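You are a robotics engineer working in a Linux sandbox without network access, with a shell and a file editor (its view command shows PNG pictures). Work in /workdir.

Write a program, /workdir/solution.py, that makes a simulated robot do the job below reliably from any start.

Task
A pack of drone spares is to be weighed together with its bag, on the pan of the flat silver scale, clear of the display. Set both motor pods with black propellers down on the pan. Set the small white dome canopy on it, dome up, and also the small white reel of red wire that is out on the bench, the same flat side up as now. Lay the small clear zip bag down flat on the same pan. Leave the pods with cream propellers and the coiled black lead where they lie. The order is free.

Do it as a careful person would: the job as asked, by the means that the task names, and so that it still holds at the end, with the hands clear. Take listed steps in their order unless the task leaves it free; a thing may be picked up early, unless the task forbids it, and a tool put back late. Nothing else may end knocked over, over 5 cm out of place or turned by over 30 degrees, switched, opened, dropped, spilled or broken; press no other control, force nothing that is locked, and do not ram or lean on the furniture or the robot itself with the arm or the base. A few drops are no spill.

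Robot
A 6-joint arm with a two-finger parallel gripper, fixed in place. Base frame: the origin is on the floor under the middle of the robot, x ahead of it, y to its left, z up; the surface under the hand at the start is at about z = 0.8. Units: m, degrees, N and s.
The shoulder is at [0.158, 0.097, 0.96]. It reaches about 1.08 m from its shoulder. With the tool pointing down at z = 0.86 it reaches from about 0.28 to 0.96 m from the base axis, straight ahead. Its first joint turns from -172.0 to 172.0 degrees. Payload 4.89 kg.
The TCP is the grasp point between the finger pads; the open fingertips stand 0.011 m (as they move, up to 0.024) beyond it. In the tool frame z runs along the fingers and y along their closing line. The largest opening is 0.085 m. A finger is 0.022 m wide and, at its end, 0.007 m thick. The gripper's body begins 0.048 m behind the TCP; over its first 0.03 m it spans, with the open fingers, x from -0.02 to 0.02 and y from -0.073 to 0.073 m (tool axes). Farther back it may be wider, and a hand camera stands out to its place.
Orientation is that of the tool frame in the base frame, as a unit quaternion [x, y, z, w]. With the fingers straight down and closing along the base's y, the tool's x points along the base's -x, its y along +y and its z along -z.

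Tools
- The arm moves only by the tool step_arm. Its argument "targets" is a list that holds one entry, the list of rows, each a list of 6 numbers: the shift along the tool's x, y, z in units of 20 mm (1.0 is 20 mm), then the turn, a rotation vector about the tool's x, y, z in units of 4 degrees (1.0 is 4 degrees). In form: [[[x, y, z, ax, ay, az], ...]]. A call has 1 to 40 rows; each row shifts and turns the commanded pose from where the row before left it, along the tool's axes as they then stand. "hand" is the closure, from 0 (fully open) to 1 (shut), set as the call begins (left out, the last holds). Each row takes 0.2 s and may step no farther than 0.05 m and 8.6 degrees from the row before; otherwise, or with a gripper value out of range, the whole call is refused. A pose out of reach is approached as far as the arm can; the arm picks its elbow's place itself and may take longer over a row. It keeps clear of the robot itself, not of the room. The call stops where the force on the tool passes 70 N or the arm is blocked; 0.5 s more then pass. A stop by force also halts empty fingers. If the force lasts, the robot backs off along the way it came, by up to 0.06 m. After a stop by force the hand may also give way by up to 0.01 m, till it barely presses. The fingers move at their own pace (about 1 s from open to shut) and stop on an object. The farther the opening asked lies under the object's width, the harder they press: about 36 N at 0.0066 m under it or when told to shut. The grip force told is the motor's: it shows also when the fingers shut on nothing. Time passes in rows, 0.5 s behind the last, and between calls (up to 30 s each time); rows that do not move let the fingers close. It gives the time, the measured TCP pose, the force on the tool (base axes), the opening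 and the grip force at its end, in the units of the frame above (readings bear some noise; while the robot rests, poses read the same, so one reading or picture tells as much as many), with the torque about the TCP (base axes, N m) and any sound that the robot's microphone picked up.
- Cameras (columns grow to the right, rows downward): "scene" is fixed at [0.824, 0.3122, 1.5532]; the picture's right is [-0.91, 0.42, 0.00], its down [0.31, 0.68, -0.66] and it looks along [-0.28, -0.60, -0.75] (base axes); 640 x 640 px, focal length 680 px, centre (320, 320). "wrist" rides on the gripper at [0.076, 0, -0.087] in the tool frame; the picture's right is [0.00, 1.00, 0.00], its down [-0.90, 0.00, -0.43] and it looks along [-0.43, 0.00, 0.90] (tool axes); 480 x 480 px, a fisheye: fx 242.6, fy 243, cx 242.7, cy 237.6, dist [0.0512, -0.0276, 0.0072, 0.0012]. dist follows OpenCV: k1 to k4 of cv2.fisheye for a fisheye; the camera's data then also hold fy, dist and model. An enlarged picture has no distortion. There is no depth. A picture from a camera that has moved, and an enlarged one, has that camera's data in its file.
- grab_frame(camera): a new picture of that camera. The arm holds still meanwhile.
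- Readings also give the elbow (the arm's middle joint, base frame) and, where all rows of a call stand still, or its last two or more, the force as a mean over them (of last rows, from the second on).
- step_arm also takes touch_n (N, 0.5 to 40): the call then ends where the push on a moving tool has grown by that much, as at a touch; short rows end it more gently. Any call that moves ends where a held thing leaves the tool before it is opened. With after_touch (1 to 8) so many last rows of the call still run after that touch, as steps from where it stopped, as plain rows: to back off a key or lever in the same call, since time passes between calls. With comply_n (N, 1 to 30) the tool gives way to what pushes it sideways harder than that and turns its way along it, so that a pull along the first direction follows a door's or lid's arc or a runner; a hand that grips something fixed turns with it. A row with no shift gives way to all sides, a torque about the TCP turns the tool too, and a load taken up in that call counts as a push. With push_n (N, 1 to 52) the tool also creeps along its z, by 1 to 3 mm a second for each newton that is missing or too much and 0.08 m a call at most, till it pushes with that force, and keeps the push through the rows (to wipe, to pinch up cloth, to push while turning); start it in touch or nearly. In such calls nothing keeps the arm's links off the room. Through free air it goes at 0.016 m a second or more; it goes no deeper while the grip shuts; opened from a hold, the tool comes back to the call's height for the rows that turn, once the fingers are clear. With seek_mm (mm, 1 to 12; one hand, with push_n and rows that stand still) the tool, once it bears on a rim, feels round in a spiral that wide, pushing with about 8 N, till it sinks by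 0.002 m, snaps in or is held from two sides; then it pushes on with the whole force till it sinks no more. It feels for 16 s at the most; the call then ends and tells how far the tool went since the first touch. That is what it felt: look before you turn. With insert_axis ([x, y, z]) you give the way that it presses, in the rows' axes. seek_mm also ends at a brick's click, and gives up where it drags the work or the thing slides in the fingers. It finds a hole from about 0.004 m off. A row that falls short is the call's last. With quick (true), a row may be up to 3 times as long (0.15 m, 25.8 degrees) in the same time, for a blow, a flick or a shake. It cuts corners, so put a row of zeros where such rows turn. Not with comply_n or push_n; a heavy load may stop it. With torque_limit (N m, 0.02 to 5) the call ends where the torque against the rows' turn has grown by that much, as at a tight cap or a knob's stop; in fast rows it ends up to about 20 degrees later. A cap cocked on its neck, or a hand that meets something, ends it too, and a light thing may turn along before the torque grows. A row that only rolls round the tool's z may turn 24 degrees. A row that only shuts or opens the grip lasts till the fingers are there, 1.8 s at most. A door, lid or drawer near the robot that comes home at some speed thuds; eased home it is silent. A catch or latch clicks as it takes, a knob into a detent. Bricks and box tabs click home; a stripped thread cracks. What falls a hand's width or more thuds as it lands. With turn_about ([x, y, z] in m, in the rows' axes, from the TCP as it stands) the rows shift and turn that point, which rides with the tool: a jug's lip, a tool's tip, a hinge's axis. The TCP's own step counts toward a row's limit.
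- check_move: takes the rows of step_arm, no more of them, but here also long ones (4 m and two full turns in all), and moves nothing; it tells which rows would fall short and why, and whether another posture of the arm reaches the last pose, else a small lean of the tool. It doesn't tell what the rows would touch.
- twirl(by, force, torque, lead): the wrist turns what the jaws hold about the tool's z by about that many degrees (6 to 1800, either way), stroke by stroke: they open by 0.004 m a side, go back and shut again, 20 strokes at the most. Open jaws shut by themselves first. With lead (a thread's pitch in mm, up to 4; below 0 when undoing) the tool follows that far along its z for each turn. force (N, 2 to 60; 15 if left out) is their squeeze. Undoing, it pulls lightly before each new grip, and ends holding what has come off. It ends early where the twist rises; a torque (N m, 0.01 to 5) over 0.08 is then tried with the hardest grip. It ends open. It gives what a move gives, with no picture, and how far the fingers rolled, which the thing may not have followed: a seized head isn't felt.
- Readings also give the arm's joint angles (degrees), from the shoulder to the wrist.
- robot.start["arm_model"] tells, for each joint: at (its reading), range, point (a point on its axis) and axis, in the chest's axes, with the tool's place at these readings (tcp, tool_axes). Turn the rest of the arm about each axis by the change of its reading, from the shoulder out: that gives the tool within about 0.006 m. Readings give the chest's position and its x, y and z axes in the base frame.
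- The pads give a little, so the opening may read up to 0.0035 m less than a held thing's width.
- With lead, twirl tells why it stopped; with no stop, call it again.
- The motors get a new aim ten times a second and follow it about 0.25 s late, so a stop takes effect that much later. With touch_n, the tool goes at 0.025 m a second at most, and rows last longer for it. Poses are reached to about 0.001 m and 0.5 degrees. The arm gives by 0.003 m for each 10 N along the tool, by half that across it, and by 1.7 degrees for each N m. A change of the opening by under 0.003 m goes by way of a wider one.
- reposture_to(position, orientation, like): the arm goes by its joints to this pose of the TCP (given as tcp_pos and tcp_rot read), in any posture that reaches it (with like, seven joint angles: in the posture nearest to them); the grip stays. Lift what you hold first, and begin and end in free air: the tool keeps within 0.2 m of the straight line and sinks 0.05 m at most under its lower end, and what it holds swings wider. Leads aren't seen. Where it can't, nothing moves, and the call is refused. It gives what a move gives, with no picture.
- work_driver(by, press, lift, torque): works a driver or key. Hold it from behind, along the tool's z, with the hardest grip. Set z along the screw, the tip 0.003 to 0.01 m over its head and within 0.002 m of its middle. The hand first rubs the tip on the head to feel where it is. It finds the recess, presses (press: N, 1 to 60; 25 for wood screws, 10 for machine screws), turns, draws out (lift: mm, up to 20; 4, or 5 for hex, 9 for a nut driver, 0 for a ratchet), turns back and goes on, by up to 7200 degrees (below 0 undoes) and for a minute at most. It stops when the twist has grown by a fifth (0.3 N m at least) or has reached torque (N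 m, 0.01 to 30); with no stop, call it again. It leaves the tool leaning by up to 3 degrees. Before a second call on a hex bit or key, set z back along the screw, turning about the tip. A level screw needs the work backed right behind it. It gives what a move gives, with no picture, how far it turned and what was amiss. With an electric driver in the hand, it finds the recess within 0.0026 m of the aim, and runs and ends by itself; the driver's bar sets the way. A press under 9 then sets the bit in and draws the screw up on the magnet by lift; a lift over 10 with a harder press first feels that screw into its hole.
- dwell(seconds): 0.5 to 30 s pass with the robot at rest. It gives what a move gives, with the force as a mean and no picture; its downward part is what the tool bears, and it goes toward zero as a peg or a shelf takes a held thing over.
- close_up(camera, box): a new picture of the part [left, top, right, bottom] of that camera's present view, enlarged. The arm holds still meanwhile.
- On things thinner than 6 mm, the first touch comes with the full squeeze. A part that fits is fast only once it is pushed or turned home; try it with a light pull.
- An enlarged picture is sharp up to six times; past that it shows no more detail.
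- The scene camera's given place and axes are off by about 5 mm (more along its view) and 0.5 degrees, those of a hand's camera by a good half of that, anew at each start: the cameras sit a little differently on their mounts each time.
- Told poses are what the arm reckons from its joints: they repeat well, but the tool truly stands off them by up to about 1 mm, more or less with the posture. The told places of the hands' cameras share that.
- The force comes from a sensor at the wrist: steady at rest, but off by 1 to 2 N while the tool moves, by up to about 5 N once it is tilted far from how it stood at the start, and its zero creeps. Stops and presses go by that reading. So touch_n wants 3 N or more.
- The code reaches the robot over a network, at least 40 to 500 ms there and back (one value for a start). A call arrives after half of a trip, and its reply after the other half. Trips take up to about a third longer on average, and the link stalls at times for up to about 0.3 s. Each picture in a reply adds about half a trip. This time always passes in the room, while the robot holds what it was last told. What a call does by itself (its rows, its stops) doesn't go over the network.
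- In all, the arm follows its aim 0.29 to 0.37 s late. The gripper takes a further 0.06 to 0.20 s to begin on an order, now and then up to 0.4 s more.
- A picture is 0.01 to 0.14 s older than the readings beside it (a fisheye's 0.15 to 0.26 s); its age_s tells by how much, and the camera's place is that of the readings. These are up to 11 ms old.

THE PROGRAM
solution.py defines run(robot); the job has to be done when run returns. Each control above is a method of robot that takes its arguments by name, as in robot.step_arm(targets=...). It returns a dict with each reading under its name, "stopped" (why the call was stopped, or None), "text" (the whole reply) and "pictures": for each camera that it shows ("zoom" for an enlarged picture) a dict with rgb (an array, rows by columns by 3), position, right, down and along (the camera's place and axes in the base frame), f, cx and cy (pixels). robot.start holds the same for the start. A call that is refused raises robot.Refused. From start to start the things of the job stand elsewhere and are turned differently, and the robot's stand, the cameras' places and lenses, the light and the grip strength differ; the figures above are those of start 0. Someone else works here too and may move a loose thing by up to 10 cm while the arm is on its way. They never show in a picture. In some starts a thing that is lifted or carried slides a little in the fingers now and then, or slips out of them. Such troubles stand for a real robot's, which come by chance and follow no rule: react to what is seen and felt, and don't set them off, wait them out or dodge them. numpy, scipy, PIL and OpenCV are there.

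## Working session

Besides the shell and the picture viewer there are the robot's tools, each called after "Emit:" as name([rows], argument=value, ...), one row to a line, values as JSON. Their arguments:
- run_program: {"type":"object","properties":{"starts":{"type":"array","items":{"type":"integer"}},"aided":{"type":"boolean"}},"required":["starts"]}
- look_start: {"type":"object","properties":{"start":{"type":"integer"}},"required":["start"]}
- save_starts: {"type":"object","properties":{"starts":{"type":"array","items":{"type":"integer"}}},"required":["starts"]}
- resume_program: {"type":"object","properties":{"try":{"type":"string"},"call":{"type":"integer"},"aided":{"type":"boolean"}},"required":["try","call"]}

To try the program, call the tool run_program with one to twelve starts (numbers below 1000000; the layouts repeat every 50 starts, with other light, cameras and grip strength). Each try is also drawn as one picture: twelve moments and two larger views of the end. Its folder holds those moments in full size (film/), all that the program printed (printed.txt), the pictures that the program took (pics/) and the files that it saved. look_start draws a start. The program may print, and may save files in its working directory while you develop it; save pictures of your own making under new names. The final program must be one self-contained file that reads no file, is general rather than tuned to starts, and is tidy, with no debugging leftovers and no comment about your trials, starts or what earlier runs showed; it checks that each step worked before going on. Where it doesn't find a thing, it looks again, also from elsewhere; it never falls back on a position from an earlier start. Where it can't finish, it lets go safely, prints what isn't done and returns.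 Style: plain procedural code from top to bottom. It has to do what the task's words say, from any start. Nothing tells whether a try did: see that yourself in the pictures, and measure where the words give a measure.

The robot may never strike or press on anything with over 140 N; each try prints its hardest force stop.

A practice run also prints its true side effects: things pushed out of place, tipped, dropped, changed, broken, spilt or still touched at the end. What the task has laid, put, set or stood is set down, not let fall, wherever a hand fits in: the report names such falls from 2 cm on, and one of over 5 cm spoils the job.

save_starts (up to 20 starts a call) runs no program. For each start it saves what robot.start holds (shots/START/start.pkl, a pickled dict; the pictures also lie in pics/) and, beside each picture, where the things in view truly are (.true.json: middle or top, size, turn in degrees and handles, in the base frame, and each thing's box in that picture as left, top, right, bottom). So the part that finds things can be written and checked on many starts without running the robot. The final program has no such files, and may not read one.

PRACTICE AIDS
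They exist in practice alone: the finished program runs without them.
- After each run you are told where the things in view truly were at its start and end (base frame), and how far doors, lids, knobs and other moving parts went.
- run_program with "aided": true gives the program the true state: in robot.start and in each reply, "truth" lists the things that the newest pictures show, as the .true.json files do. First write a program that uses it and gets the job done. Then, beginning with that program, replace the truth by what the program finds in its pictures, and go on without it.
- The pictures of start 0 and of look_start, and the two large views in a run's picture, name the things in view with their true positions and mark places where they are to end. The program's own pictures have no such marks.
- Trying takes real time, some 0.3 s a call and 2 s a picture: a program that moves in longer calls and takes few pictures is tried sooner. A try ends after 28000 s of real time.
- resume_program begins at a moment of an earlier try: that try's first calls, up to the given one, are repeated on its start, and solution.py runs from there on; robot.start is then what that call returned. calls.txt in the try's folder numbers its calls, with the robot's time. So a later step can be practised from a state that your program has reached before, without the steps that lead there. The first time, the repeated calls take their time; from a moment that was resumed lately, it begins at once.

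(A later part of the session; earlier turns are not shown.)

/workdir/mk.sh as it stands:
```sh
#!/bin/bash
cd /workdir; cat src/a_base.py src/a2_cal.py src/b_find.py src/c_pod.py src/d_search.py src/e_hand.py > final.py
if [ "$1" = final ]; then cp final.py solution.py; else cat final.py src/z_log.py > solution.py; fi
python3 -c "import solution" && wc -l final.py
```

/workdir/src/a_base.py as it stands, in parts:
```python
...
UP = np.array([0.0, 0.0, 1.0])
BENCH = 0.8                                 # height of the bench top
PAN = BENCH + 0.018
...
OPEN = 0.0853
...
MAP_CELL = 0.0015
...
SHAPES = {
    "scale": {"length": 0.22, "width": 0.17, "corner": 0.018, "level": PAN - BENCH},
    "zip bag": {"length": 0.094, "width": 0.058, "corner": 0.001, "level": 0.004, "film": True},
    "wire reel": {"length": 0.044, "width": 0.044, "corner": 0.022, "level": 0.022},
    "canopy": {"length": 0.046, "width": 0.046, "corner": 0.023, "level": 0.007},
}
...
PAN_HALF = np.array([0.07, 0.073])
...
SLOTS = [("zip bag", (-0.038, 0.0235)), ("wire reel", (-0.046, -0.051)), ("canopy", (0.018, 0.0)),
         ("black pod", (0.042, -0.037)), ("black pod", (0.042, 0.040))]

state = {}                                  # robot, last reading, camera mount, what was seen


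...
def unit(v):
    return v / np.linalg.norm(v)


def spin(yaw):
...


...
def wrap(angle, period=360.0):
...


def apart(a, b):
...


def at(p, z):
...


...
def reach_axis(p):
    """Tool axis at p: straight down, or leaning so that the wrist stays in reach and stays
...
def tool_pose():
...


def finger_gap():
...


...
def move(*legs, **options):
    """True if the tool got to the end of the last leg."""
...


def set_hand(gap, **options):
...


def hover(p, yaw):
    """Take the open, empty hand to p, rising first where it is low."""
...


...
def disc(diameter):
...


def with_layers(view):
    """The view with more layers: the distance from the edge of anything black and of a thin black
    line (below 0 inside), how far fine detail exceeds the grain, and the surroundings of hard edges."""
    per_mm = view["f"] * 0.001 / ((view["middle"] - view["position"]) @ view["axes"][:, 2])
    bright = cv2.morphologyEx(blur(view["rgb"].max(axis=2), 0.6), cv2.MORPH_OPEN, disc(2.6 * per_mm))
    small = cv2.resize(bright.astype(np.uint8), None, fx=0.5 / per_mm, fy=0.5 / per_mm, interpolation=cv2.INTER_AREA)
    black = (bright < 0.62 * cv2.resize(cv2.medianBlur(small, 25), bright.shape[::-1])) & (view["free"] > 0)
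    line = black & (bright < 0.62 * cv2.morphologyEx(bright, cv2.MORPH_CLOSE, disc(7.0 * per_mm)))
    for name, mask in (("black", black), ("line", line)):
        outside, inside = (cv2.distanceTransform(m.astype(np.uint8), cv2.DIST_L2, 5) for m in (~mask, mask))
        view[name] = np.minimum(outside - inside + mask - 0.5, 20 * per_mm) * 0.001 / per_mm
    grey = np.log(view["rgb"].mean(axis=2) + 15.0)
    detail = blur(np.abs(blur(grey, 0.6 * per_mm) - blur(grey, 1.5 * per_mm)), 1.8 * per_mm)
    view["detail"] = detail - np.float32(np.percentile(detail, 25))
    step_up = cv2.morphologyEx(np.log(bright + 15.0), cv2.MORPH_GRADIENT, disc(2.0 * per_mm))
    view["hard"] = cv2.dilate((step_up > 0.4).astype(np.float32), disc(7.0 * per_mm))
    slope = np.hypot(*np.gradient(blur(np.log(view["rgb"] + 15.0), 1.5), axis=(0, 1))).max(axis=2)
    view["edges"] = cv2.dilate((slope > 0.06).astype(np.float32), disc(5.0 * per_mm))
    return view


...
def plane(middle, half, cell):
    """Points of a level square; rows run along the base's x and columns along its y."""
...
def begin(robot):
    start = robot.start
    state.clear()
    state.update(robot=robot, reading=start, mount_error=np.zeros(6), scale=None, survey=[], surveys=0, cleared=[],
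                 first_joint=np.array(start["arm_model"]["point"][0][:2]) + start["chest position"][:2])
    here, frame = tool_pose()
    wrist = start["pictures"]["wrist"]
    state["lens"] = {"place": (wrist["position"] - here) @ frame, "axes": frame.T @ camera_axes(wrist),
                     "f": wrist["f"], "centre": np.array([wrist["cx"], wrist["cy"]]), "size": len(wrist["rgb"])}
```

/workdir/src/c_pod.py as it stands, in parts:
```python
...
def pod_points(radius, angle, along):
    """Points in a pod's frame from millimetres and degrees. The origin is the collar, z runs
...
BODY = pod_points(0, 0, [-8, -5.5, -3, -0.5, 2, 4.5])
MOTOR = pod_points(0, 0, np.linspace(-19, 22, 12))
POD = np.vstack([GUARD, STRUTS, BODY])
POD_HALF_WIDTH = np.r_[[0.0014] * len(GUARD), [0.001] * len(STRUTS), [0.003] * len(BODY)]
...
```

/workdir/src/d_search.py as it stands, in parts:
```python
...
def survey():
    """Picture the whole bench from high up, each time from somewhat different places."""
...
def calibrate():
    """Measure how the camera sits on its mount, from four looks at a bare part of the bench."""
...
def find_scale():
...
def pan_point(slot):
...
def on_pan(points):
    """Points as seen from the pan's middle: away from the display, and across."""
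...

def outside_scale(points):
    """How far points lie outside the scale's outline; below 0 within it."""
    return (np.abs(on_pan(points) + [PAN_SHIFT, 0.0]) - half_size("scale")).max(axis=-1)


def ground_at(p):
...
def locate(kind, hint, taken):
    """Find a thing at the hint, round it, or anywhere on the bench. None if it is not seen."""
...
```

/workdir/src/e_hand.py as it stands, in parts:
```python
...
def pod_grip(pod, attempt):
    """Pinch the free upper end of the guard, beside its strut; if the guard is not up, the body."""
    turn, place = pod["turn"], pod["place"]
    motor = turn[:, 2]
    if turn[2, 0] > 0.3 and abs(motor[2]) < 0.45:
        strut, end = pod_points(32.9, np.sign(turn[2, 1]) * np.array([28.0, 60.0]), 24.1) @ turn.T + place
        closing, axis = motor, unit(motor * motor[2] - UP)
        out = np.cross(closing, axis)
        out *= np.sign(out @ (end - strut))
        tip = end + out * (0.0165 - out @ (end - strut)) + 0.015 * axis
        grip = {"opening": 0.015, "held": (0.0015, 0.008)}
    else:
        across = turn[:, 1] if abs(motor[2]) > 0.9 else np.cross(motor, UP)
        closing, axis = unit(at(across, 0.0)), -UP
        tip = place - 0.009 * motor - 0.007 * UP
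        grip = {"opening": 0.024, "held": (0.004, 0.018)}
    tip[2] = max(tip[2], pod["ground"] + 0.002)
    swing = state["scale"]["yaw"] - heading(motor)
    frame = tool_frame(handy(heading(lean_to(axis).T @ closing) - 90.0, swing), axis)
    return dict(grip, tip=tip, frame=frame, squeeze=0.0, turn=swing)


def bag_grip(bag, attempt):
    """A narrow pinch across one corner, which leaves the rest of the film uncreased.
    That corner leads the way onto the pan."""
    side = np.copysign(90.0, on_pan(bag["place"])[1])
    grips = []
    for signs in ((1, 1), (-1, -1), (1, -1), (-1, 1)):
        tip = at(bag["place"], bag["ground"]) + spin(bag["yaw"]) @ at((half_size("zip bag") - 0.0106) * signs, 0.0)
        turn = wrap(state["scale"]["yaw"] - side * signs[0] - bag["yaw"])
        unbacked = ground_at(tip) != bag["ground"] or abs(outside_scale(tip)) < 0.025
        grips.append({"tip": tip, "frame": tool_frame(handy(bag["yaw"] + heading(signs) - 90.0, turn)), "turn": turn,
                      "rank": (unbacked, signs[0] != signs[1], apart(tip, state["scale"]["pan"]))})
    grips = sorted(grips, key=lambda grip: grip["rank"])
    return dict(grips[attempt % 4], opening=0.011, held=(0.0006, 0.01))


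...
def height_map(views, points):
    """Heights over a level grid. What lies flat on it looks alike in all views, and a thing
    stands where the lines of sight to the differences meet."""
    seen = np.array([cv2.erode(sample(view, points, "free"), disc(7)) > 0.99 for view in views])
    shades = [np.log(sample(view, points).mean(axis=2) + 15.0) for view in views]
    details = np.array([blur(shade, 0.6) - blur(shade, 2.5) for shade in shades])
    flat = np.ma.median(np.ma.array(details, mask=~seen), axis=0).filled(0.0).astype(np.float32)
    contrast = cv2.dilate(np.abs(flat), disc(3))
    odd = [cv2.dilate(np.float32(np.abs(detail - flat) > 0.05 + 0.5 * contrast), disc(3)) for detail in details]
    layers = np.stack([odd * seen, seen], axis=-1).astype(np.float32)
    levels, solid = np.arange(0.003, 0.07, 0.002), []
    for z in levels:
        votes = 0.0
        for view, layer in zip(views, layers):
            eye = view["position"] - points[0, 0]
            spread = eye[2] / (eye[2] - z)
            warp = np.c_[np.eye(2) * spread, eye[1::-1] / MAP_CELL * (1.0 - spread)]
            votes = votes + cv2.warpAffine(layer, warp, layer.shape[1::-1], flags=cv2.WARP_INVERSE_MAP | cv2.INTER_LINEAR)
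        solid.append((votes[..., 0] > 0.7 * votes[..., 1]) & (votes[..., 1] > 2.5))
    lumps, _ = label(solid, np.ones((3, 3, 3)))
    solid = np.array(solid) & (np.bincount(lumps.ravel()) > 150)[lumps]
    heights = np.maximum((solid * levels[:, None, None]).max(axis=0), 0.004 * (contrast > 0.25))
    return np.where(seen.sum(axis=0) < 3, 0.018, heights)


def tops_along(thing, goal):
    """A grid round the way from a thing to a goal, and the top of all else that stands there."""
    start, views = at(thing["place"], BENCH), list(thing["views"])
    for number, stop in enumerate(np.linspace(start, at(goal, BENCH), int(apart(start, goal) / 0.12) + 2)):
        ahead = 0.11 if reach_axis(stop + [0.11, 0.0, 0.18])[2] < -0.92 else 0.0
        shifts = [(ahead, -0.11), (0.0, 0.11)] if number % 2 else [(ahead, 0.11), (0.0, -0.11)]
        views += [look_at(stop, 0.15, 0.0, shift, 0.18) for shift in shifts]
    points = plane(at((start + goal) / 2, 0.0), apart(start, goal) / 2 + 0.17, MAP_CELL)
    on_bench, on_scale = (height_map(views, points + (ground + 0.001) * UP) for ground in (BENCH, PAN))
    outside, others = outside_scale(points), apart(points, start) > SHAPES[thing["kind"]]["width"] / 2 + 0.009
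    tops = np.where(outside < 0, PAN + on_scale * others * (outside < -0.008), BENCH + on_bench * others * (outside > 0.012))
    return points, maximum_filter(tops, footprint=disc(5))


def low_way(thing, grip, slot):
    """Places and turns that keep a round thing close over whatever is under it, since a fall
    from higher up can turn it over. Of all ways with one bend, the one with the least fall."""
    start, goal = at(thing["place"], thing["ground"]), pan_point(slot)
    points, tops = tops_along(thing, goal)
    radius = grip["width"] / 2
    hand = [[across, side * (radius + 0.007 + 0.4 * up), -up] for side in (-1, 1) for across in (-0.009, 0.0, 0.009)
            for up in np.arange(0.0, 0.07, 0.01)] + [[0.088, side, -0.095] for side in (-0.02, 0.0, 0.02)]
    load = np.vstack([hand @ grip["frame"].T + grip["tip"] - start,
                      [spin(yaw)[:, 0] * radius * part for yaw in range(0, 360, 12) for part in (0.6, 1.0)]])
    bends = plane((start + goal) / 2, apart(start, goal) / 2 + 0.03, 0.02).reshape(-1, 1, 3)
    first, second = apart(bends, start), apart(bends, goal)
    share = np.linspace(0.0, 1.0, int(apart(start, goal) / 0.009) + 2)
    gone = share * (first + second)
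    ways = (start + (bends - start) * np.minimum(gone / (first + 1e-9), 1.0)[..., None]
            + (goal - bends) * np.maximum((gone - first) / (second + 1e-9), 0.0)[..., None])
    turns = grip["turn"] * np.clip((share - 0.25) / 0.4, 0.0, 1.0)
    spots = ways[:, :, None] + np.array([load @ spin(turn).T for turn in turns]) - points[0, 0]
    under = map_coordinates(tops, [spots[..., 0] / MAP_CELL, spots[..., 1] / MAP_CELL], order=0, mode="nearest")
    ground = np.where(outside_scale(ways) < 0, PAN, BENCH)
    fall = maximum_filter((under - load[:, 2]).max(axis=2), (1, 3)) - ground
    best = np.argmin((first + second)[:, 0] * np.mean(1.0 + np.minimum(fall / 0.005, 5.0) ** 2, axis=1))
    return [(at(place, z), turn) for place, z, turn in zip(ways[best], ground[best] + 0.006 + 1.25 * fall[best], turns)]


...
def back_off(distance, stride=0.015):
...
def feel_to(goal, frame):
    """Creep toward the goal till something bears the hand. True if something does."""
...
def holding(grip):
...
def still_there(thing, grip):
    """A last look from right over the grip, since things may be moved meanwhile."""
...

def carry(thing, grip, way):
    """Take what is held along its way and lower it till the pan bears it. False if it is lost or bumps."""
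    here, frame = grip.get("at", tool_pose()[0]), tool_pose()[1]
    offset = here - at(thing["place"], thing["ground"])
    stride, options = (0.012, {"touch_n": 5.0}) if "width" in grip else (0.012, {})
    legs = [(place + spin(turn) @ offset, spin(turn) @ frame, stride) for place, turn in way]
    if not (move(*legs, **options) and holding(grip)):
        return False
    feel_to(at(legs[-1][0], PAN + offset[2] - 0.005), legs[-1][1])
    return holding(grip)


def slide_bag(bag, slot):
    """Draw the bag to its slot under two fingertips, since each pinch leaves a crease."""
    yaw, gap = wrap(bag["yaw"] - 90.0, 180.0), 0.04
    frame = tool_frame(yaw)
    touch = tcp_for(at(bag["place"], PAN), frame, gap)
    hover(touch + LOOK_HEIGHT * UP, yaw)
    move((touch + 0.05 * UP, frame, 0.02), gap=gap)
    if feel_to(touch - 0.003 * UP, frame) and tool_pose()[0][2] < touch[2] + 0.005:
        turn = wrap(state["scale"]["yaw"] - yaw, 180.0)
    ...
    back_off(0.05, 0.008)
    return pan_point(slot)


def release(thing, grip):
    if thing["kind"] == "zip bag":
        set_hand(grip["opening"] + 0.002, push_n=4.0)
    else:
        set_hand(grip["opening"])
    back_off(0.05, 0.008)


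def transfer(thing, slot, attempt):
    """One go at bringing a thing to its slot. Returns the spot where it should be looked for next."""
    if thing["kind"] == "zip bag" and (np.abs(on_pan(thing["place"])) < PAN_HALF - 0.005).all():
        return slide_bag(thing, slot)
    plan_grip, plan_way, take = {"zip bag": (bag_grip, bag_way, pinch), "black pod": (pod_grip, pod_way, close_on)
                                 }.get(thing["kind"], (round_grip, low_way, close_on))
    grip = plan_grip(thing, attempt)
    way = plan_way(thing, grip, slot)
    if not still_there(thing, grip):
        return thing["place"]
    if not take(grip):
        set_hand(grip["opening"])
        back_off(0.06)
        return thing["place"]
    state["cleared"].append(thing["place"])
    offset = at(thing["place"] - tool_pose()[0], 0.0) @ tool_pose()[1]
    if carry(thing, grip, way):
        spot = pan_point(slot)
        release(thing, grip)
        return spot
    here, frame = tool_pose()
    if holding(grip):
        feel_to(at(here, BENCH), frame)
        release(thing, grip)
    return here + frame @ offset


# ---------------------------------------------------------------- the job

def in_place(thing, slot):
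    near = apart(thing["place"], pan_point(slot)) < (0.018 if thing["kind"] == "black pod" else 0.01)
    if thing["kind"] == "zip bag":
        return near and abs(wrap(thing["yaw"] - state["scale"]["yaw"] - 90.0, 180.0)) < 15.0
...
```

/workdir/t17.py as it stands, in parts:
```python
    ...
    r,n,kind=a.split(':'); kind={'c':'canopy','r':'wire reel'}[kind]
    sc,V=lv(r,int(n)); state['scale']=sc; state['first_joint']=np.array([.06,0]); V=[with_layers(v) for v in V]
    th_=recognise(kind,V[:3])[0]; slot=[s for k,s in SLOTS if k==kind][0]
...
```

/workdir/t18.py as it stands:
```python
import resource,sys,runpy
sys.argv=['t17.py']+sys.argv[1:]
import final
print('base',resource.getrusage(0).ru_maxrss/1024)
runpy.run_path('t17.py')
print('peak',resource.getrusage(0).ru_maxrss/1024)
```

```bash
cd /workdir && python3 - <<'EOF'
p='src/e_hand.py'; s=open(p).read()
def rep(a,b):
    global s
    assert s.count(a)==1,(s.count(a),a); s=s.replace(a,b)

rep('''    motor = turn[:, 2]
    if turn[2, 0] > 0.3''','''    motor = turn[:, 2]
    lean = at(reach_axis(place), 0.0)
    lean *= max(0.0, 1.0 - 0.06 / max(np.linalg.norm(lean), 1e-9))
    if turn[2, 0] > 0.3''')
rep('''        closing, axis = motor, unit(motor * motor[2] - UP)
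        out = np.cross(closing, axis)
''','''        closing, axis = motor, unit(motor * motor[2] - UP + lean)
        out = unit(np.cross(closing, axis))
''')
rep('''unit(at(across, 0.0)), -UP
''','''unit(at(across, 0.0)), unit(lean - UP)
''')
rep('''        unbacked = ground_at(tip) != bag["ground"] or abs(outside_scale(tip)) < 0.025
''','''        backed = over_pan(tip) if bag["ground"] == PAN else outside_scale(tip) > 0.025
''')
rep('''"rank": (unbacked,''','''"rank": (not backed,''')
rep('''(np.abs(on_pan(thing["place"])) < PAN_HALF - 0.005).all():''','''over_pan(thing["place"]):''')

a=s.index('    points = plane(at((start + goal) / 2, 0.0)'); b=s.index('def low_way(')
s=s[:a]+'''    points = plane(at((start + goal) / 2, BENCH + 0.001), apart(start, goal) / 2 + 0.17, MAP_CELL)
    outside, others = outside_scale(points), apart(points, start) > SHAPES[thing["kind"]]["width"] / 2 + 0.012
    tops = np.where(outside < 0, PAN, BENCH + height_map(views, points) * others * (outside > 0.012))
    for number, place in state["placed"].items():
        *half, height = BULK[SLOTS[number][0]]
        tops[(np.abs(on_pan(points) - on_pan(place)) < half).all(axis=-1)] = PAN + height
    return points, maximum_filter(tops, footprint=disc(5))


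'''+s[b:]
rep('''    heights = np.maximum((solid * levels[:, None, None]).max(axis=0), 0.004 * (contrast > 0.25))
''','''    heights = np.maximum((solid * np.float32(levels)[:, None, None]).max(axis=0), 0.004 * (contrast > 0.25))
''')

a=s.index('def carry('); b=s.index('def slide_bag(')
s=s[:a]+'''def carry(thing, grip, way):
    """Take what is held along its way, higher after a bump, and lower it till the pan bears it.
    False if it is lost or does not get there."""
    here, frame = grip.get("at", tool_pose()[0]), tool_pose()[1]
    offset = here - at(thing["place"], thing["ground"])
    poses = [(place + spin(turn) @ offset, spin(turn) @ frame) for place, turn in way]
    options = {"touch_n": 5.0} if "width" in grip else {}
    for rise in (0.0, 0.01, 0.02):
        arrived = move(*[(place + rise * UP, turned, 0.012) for place, turned in poses], **options)
        if not holding(grip):
            return False
        if arrived:
            feel_to(at(poses[-1][0], PAN + offset[2] - 0.005), poses[-1][1])
            return True
        poses = poses[np.argmin([apart(place, tool_pose()[0]) for place, _ in poses]):]
    return False


'''+s[b:]

a=s.index('def release(');
s=s[:a]+'''def release(thing, grip):
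    if thing["kind"] == "zip bag":
        set_hand(grip["opening"] + 0.002, push_n=4.0)
    else:
        set_hand(grip["opening"])
    back_off(0.05, 0.008)


def let_go():
    """Lower whatever the hand holds till something bears it, and leave it there."""
    here, frame = tool_pose()
    feel_to(at(here, BENCH), frame)
    set_hand(finger_gap() + 0.011)
    back_off(0.05, 0.008)


def transfer(thing, slot, attempt):
    """One go at bringing a thing to its slot. Returns the spot where it should be looked for next."""
    if thing["kind"] == "zip bag":
        if over_pan(thing["place"]):
            return slide_bag(thing, slot)
        plan_grip, plan_way, take = bag_grip, bag_way, pinch
    elif thing["kind"] == "black pod":
        plan_grip, plan_way, take = pod_grip, pod_way, close_on
    else:
        plan_grip, plan_way, take = round_grip, low_way, close_on
    grip = plan_grip(thing, attempt)
    way = plan_way(thing, grip, slot)
    if not still_there(thing, grip):
        return thing["place"]
    if not take(grip):
        set_hand(grip["opening"])
        back_off(0.06)
        return thing["place"]
    state["cleared"].append(thing["place"])
    offset = at(thing["place"] - tool_pose()[0], 0.0) @ tool_pose()[1]
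    if carry(thing, grip, way):
        release(thing, grip)
        return pan_point(slot)
    here, frame = tool_pose()
    if holding(grip):
        let_go()
    return here + frame @ offset


# ---------------------------------------------------------------- the job

def in_place(thing, slot, attempt):
    """Whether a thing lies at its slot. The bag is lined up more closely while it has the pan to itself."""
    off = apart(thing["place"], pan_point(slot))
    if thing["kind"] != "zip bag":
        return off < (0.018 if thing["kind"] == "black pod" else 0.01)
    askew = abs(wrap(thing["yaw"] - state["scale"]["yaw"] - 90.0, 180.0))
    return max(off / 0.007, askew / 9.0) < (2.0 if state["placed"] or attempt > 3 else 1.0)


def bring(number):
    """See to it that one slot holds its thing, and note its place once that is seen."""
    kind, slot = SLOTS[number]
    hint = state["placed"].pop(number, None)
    taken = [place for other, place in state["placed"].items() if SLOTS[other][0] == kind]
    for attempt in range(9):
        thing = locate(kind, hint, taken)
        if thing is None:
            return
        if in_place(thing, slot, attempt):
            state["placed"][number] = thing["place"]
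            return
        hint = transfer(thing, slot, attempt)


def do_job():
    """Bring each thing to the pan, then look them all over and mend what has shifted."""
    survey()
    if not calibrate():
        print("The wrist camera could not be measured against the bench.")
        return
    for count, number in enumerate(2 * list(range(len(SLOTS)))):
        if count <= len(SLOTS) and not find_scale():
            print("The scale was not found.")
            return
        bring(number)


def run(robot):
    begin(robot)
    home = tool_pose()[0]
    try:
        do_job()
    except robot.Refused as refusal:
        print("The robot refused a call:", refusal)
        if finger_gap() < OPEN - 0.01:
            let_go()
    hover(home, 0.0)
    undone = [kind for number, (kind, _) in enumerate(SLOTS) if number not in state["placed"]]
    print("Not done, not seen in place on the pan: " + ", ".join(undone) if undone else "All five things are on the pan.")
'''
open(p,'w').write(s)

p='src/d_search.py'; s=open(p).read()
rep('''def outside_scale(points):''','''def over_pan(p):
    return (np.abs(on_pan(p)) < PAN_HALF - 0.005).all()


def outside_scale(points):''')
open(p,'w').write(s)
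p='src/a_base.py'; s=open(p).read()
rep('''
state = {} ''','''# What a thing fills in its slot: half sizes along those two ways, and height.
BULK = {"zip bag": (0.025, 0.04, 0.012), "wire reel": (0.022, 0.022, 0.022), "canopy": (0.023, 0.023, 0.02),
        "black pod": (0.025, 0.03, 0.045)}

state = {} ''')
rep('''    state.update(robot=robot, reading=start, mount_error=np.zeros(6), scale=None, survey=[], surveys=0, cleared=[],
                 first_joint=''','''    state.update(robot=robot, reading=start, mount_error=np.zeros(6), scale=None, survey=[], surveys=0,
                 cleared=[], placed={},
                 first_joint=''')
rep('''        view[name] = np.minimum(outside - inside + mask - 0.5, 20 * per_mm) * 0.001 / per_mm''','''        view[name] = np.float32(np.minimum(outside - inside + mask - 0.5, 20 * per_mm) * 0.001 / per_mm)''')
open(p,'w').write(s)
p='src/c_pod.py'; s=open(p).read()
rep('''MOTOR = pod_points(0, 0, np.linspace(-19, 22, 12))
''','')
open(p,'w').write(s)
EOF
grep -n MOTOR src/*; sed -i "s/state\['first_joint'\]=np.array(\[.06,0\]);/state['first_joint']=np.array([.06,0]); state['placed']={};/" t17.py
./mk.sh && python3 t18.py 017_start5:5:r 017_start8:5:r 017_start8:8:r 017_start9:5:r 017_start13:8:c 017_start7:8:c 017_start5:13:c 016_start4:5:c
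```

```text
1081 final.py
base 92.91796875
017_start5:5:r 1.0s 70 20 [6, 6, 6, 6, 6, 6, 6, 6, 6, 6, 6, 6, 6, 6, 6, 6, 28, 28, 28, 24, 24, 24, 24, 24, 24, 24]
017_start8:5:r 0.8s -70 -20 [6, 6, 6, 6, 6, 6, 6, 6, 6, 6, 6, 6, 28, 28, 28, 24, 24, 24, 24, 24]
017_start8:8:r 0.6s -90 0 [6, 6, 6, 6, 6, 28, 28, 28, 24, 24, 24, 24, 24]
017_start9:5:r 0.8s 70 19 [6, 6, 6, 6, 6, 6, 6, 6, 6, 6, 6, 6, 6, 6, 28, 28, 28, 24, 24, 24, 24, 24]
017_start13:8:c 1.8s 0 0 [13, 13, 6, 6, 6, 6, 6, 6, 6, 6, 11, 11, 11, 11, 11, 11, 11, 6, 6, 11, 11, 11, 11, 11, 11, 11, 11, 28, 28, 28, 28, 24, 24, 24, 24, 24, 24, 24, 24, 24]
017_start7:8:c 1.2s -70 70 [6, 6, 6, 6, 6, 6, 11, 11, 11, 11, 11, 11, 11, 11, 28, 28, 28, 24, 24, 24, 24, 24, 24, 24, 24, 24, 24, 24, 24]
017_start5:13:c 1.0s -60 60 [10, 10, 6, 6, 6, 6, 6, 6, 11, 11, 11, 6, 6, 28, 28, 28, 24, 24, 24, 24, 24, 24, 24, 24, 24, 24, 24, 24, 24]
016_start4:5:c 1.7s 0 0 [20, 20, 20, 20, 20, 20, 20, 20, 10, 6, 6, 6, 11, 24, 34, 34, 34, 20, 6, 10, 10, 10, 6, 6, 11, 11, 11, 11, 11, 11, 11, 11, 11, 28, 28, 28, 24, 24, 24, 24, 24, 24, 24, 24, 24]
peak 441.86328125
```

View /workdir/v/a.png

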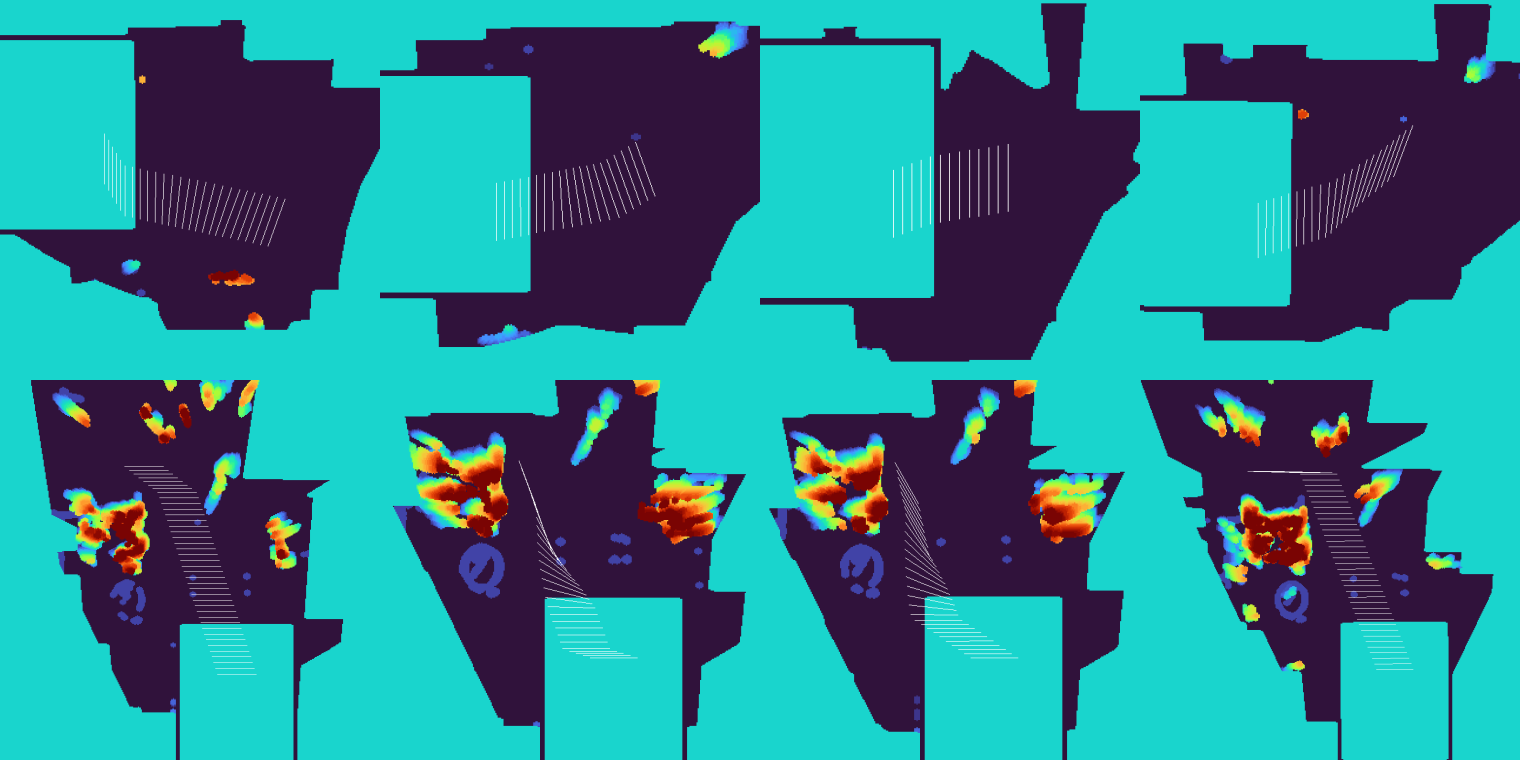

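```bash
cd /workdir && sed -i 's/    ground = np.where(outside_scale(ways) < 0, PAN, BENCH)/    ground = np.where(outside_scale(ways) < -radius, PAN, BENCH)/' src/e_hand.py && ./mk.sh && python3 t18.py 017_start5:5:r 017_start8:5:r 017_start8:8:r 017_start9:5:r 017_start13:8:c 017_start7:8:c 017_start5:13:c 016_start4:5:c
```

```text
1081 final.py
base 92.984375
017_start5:5:r 0.7s 70 20 [6, 6, 6, 6, 6, 6, 6, 6, 6, 6, 6, 6, 6, 6, 6, 6, 6, 6, 6, 28, 28, 28, 28, 28, 24, 24]
017_start8:5:r 0.5s -70 -20 [6, 6, 6, 6, 6, 6, 6, 6, 6, 6, 6, 6, 28, 28, 28, 28, 28, 28, 24, 24]
017_start8:8:r 0.4s -90 0 [6, 6, 6, 6, 6, 28, 28, 28, 28, 28, 28, 24, 24]
017_start9:5:r 0.5s 70 19 [6, 6, 6, 6, 6, 6, 6, 6, 6, 6, 6, 6, 6, 6, 6, 28, 28, 28, 28, 28, 24, 24]
017_start13:8:c 1.4s 0 0 [13, 13, 6, 6, 6, 6, 6, 6, 6, 6, 11, 11, 11, 11, 11, 11, 11, 6, 6, 11, 11, 11, 11, 11, 11, 11, 11, 28, 28, 28, 28, 28, 28, 28, 24, 24, 24, 24, 24, 24]
017_start7:8:c 0.8s -70 70 [6, 6, 6, 6, 6, 6, 6, 6, 6, 6, 11, 11, 11, 11, 11, 11, 11, 11, 28, 28, 28, 28, 28, 24, 24, 24, 24, 24, 24]
017_start5:13:c 0.8s -60 60 [10, 10, 6, 6, 6, 6, 6, 6, 6, 6, 6, 6, 11, 11, 11, 11, 11, 11, 28, 28, 28, 28, 28, 24, 24, 24, 24, 24, 24]
016_start4:5:c 1.6s 0 0 [20, 20, 20, 20, 20, 20, 20, 20, 10, 6, 6, 6, 11, 24, 34, 34, 34, 20, 6, 10, 10, 10, 6, 6, 11, 11, 11, 11, 11, 11, 11, 11, 11, 28, 28, 28, 28, 28, 28, 24, 24, 24, 24, 24, 24]
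peak 440.80859375
```

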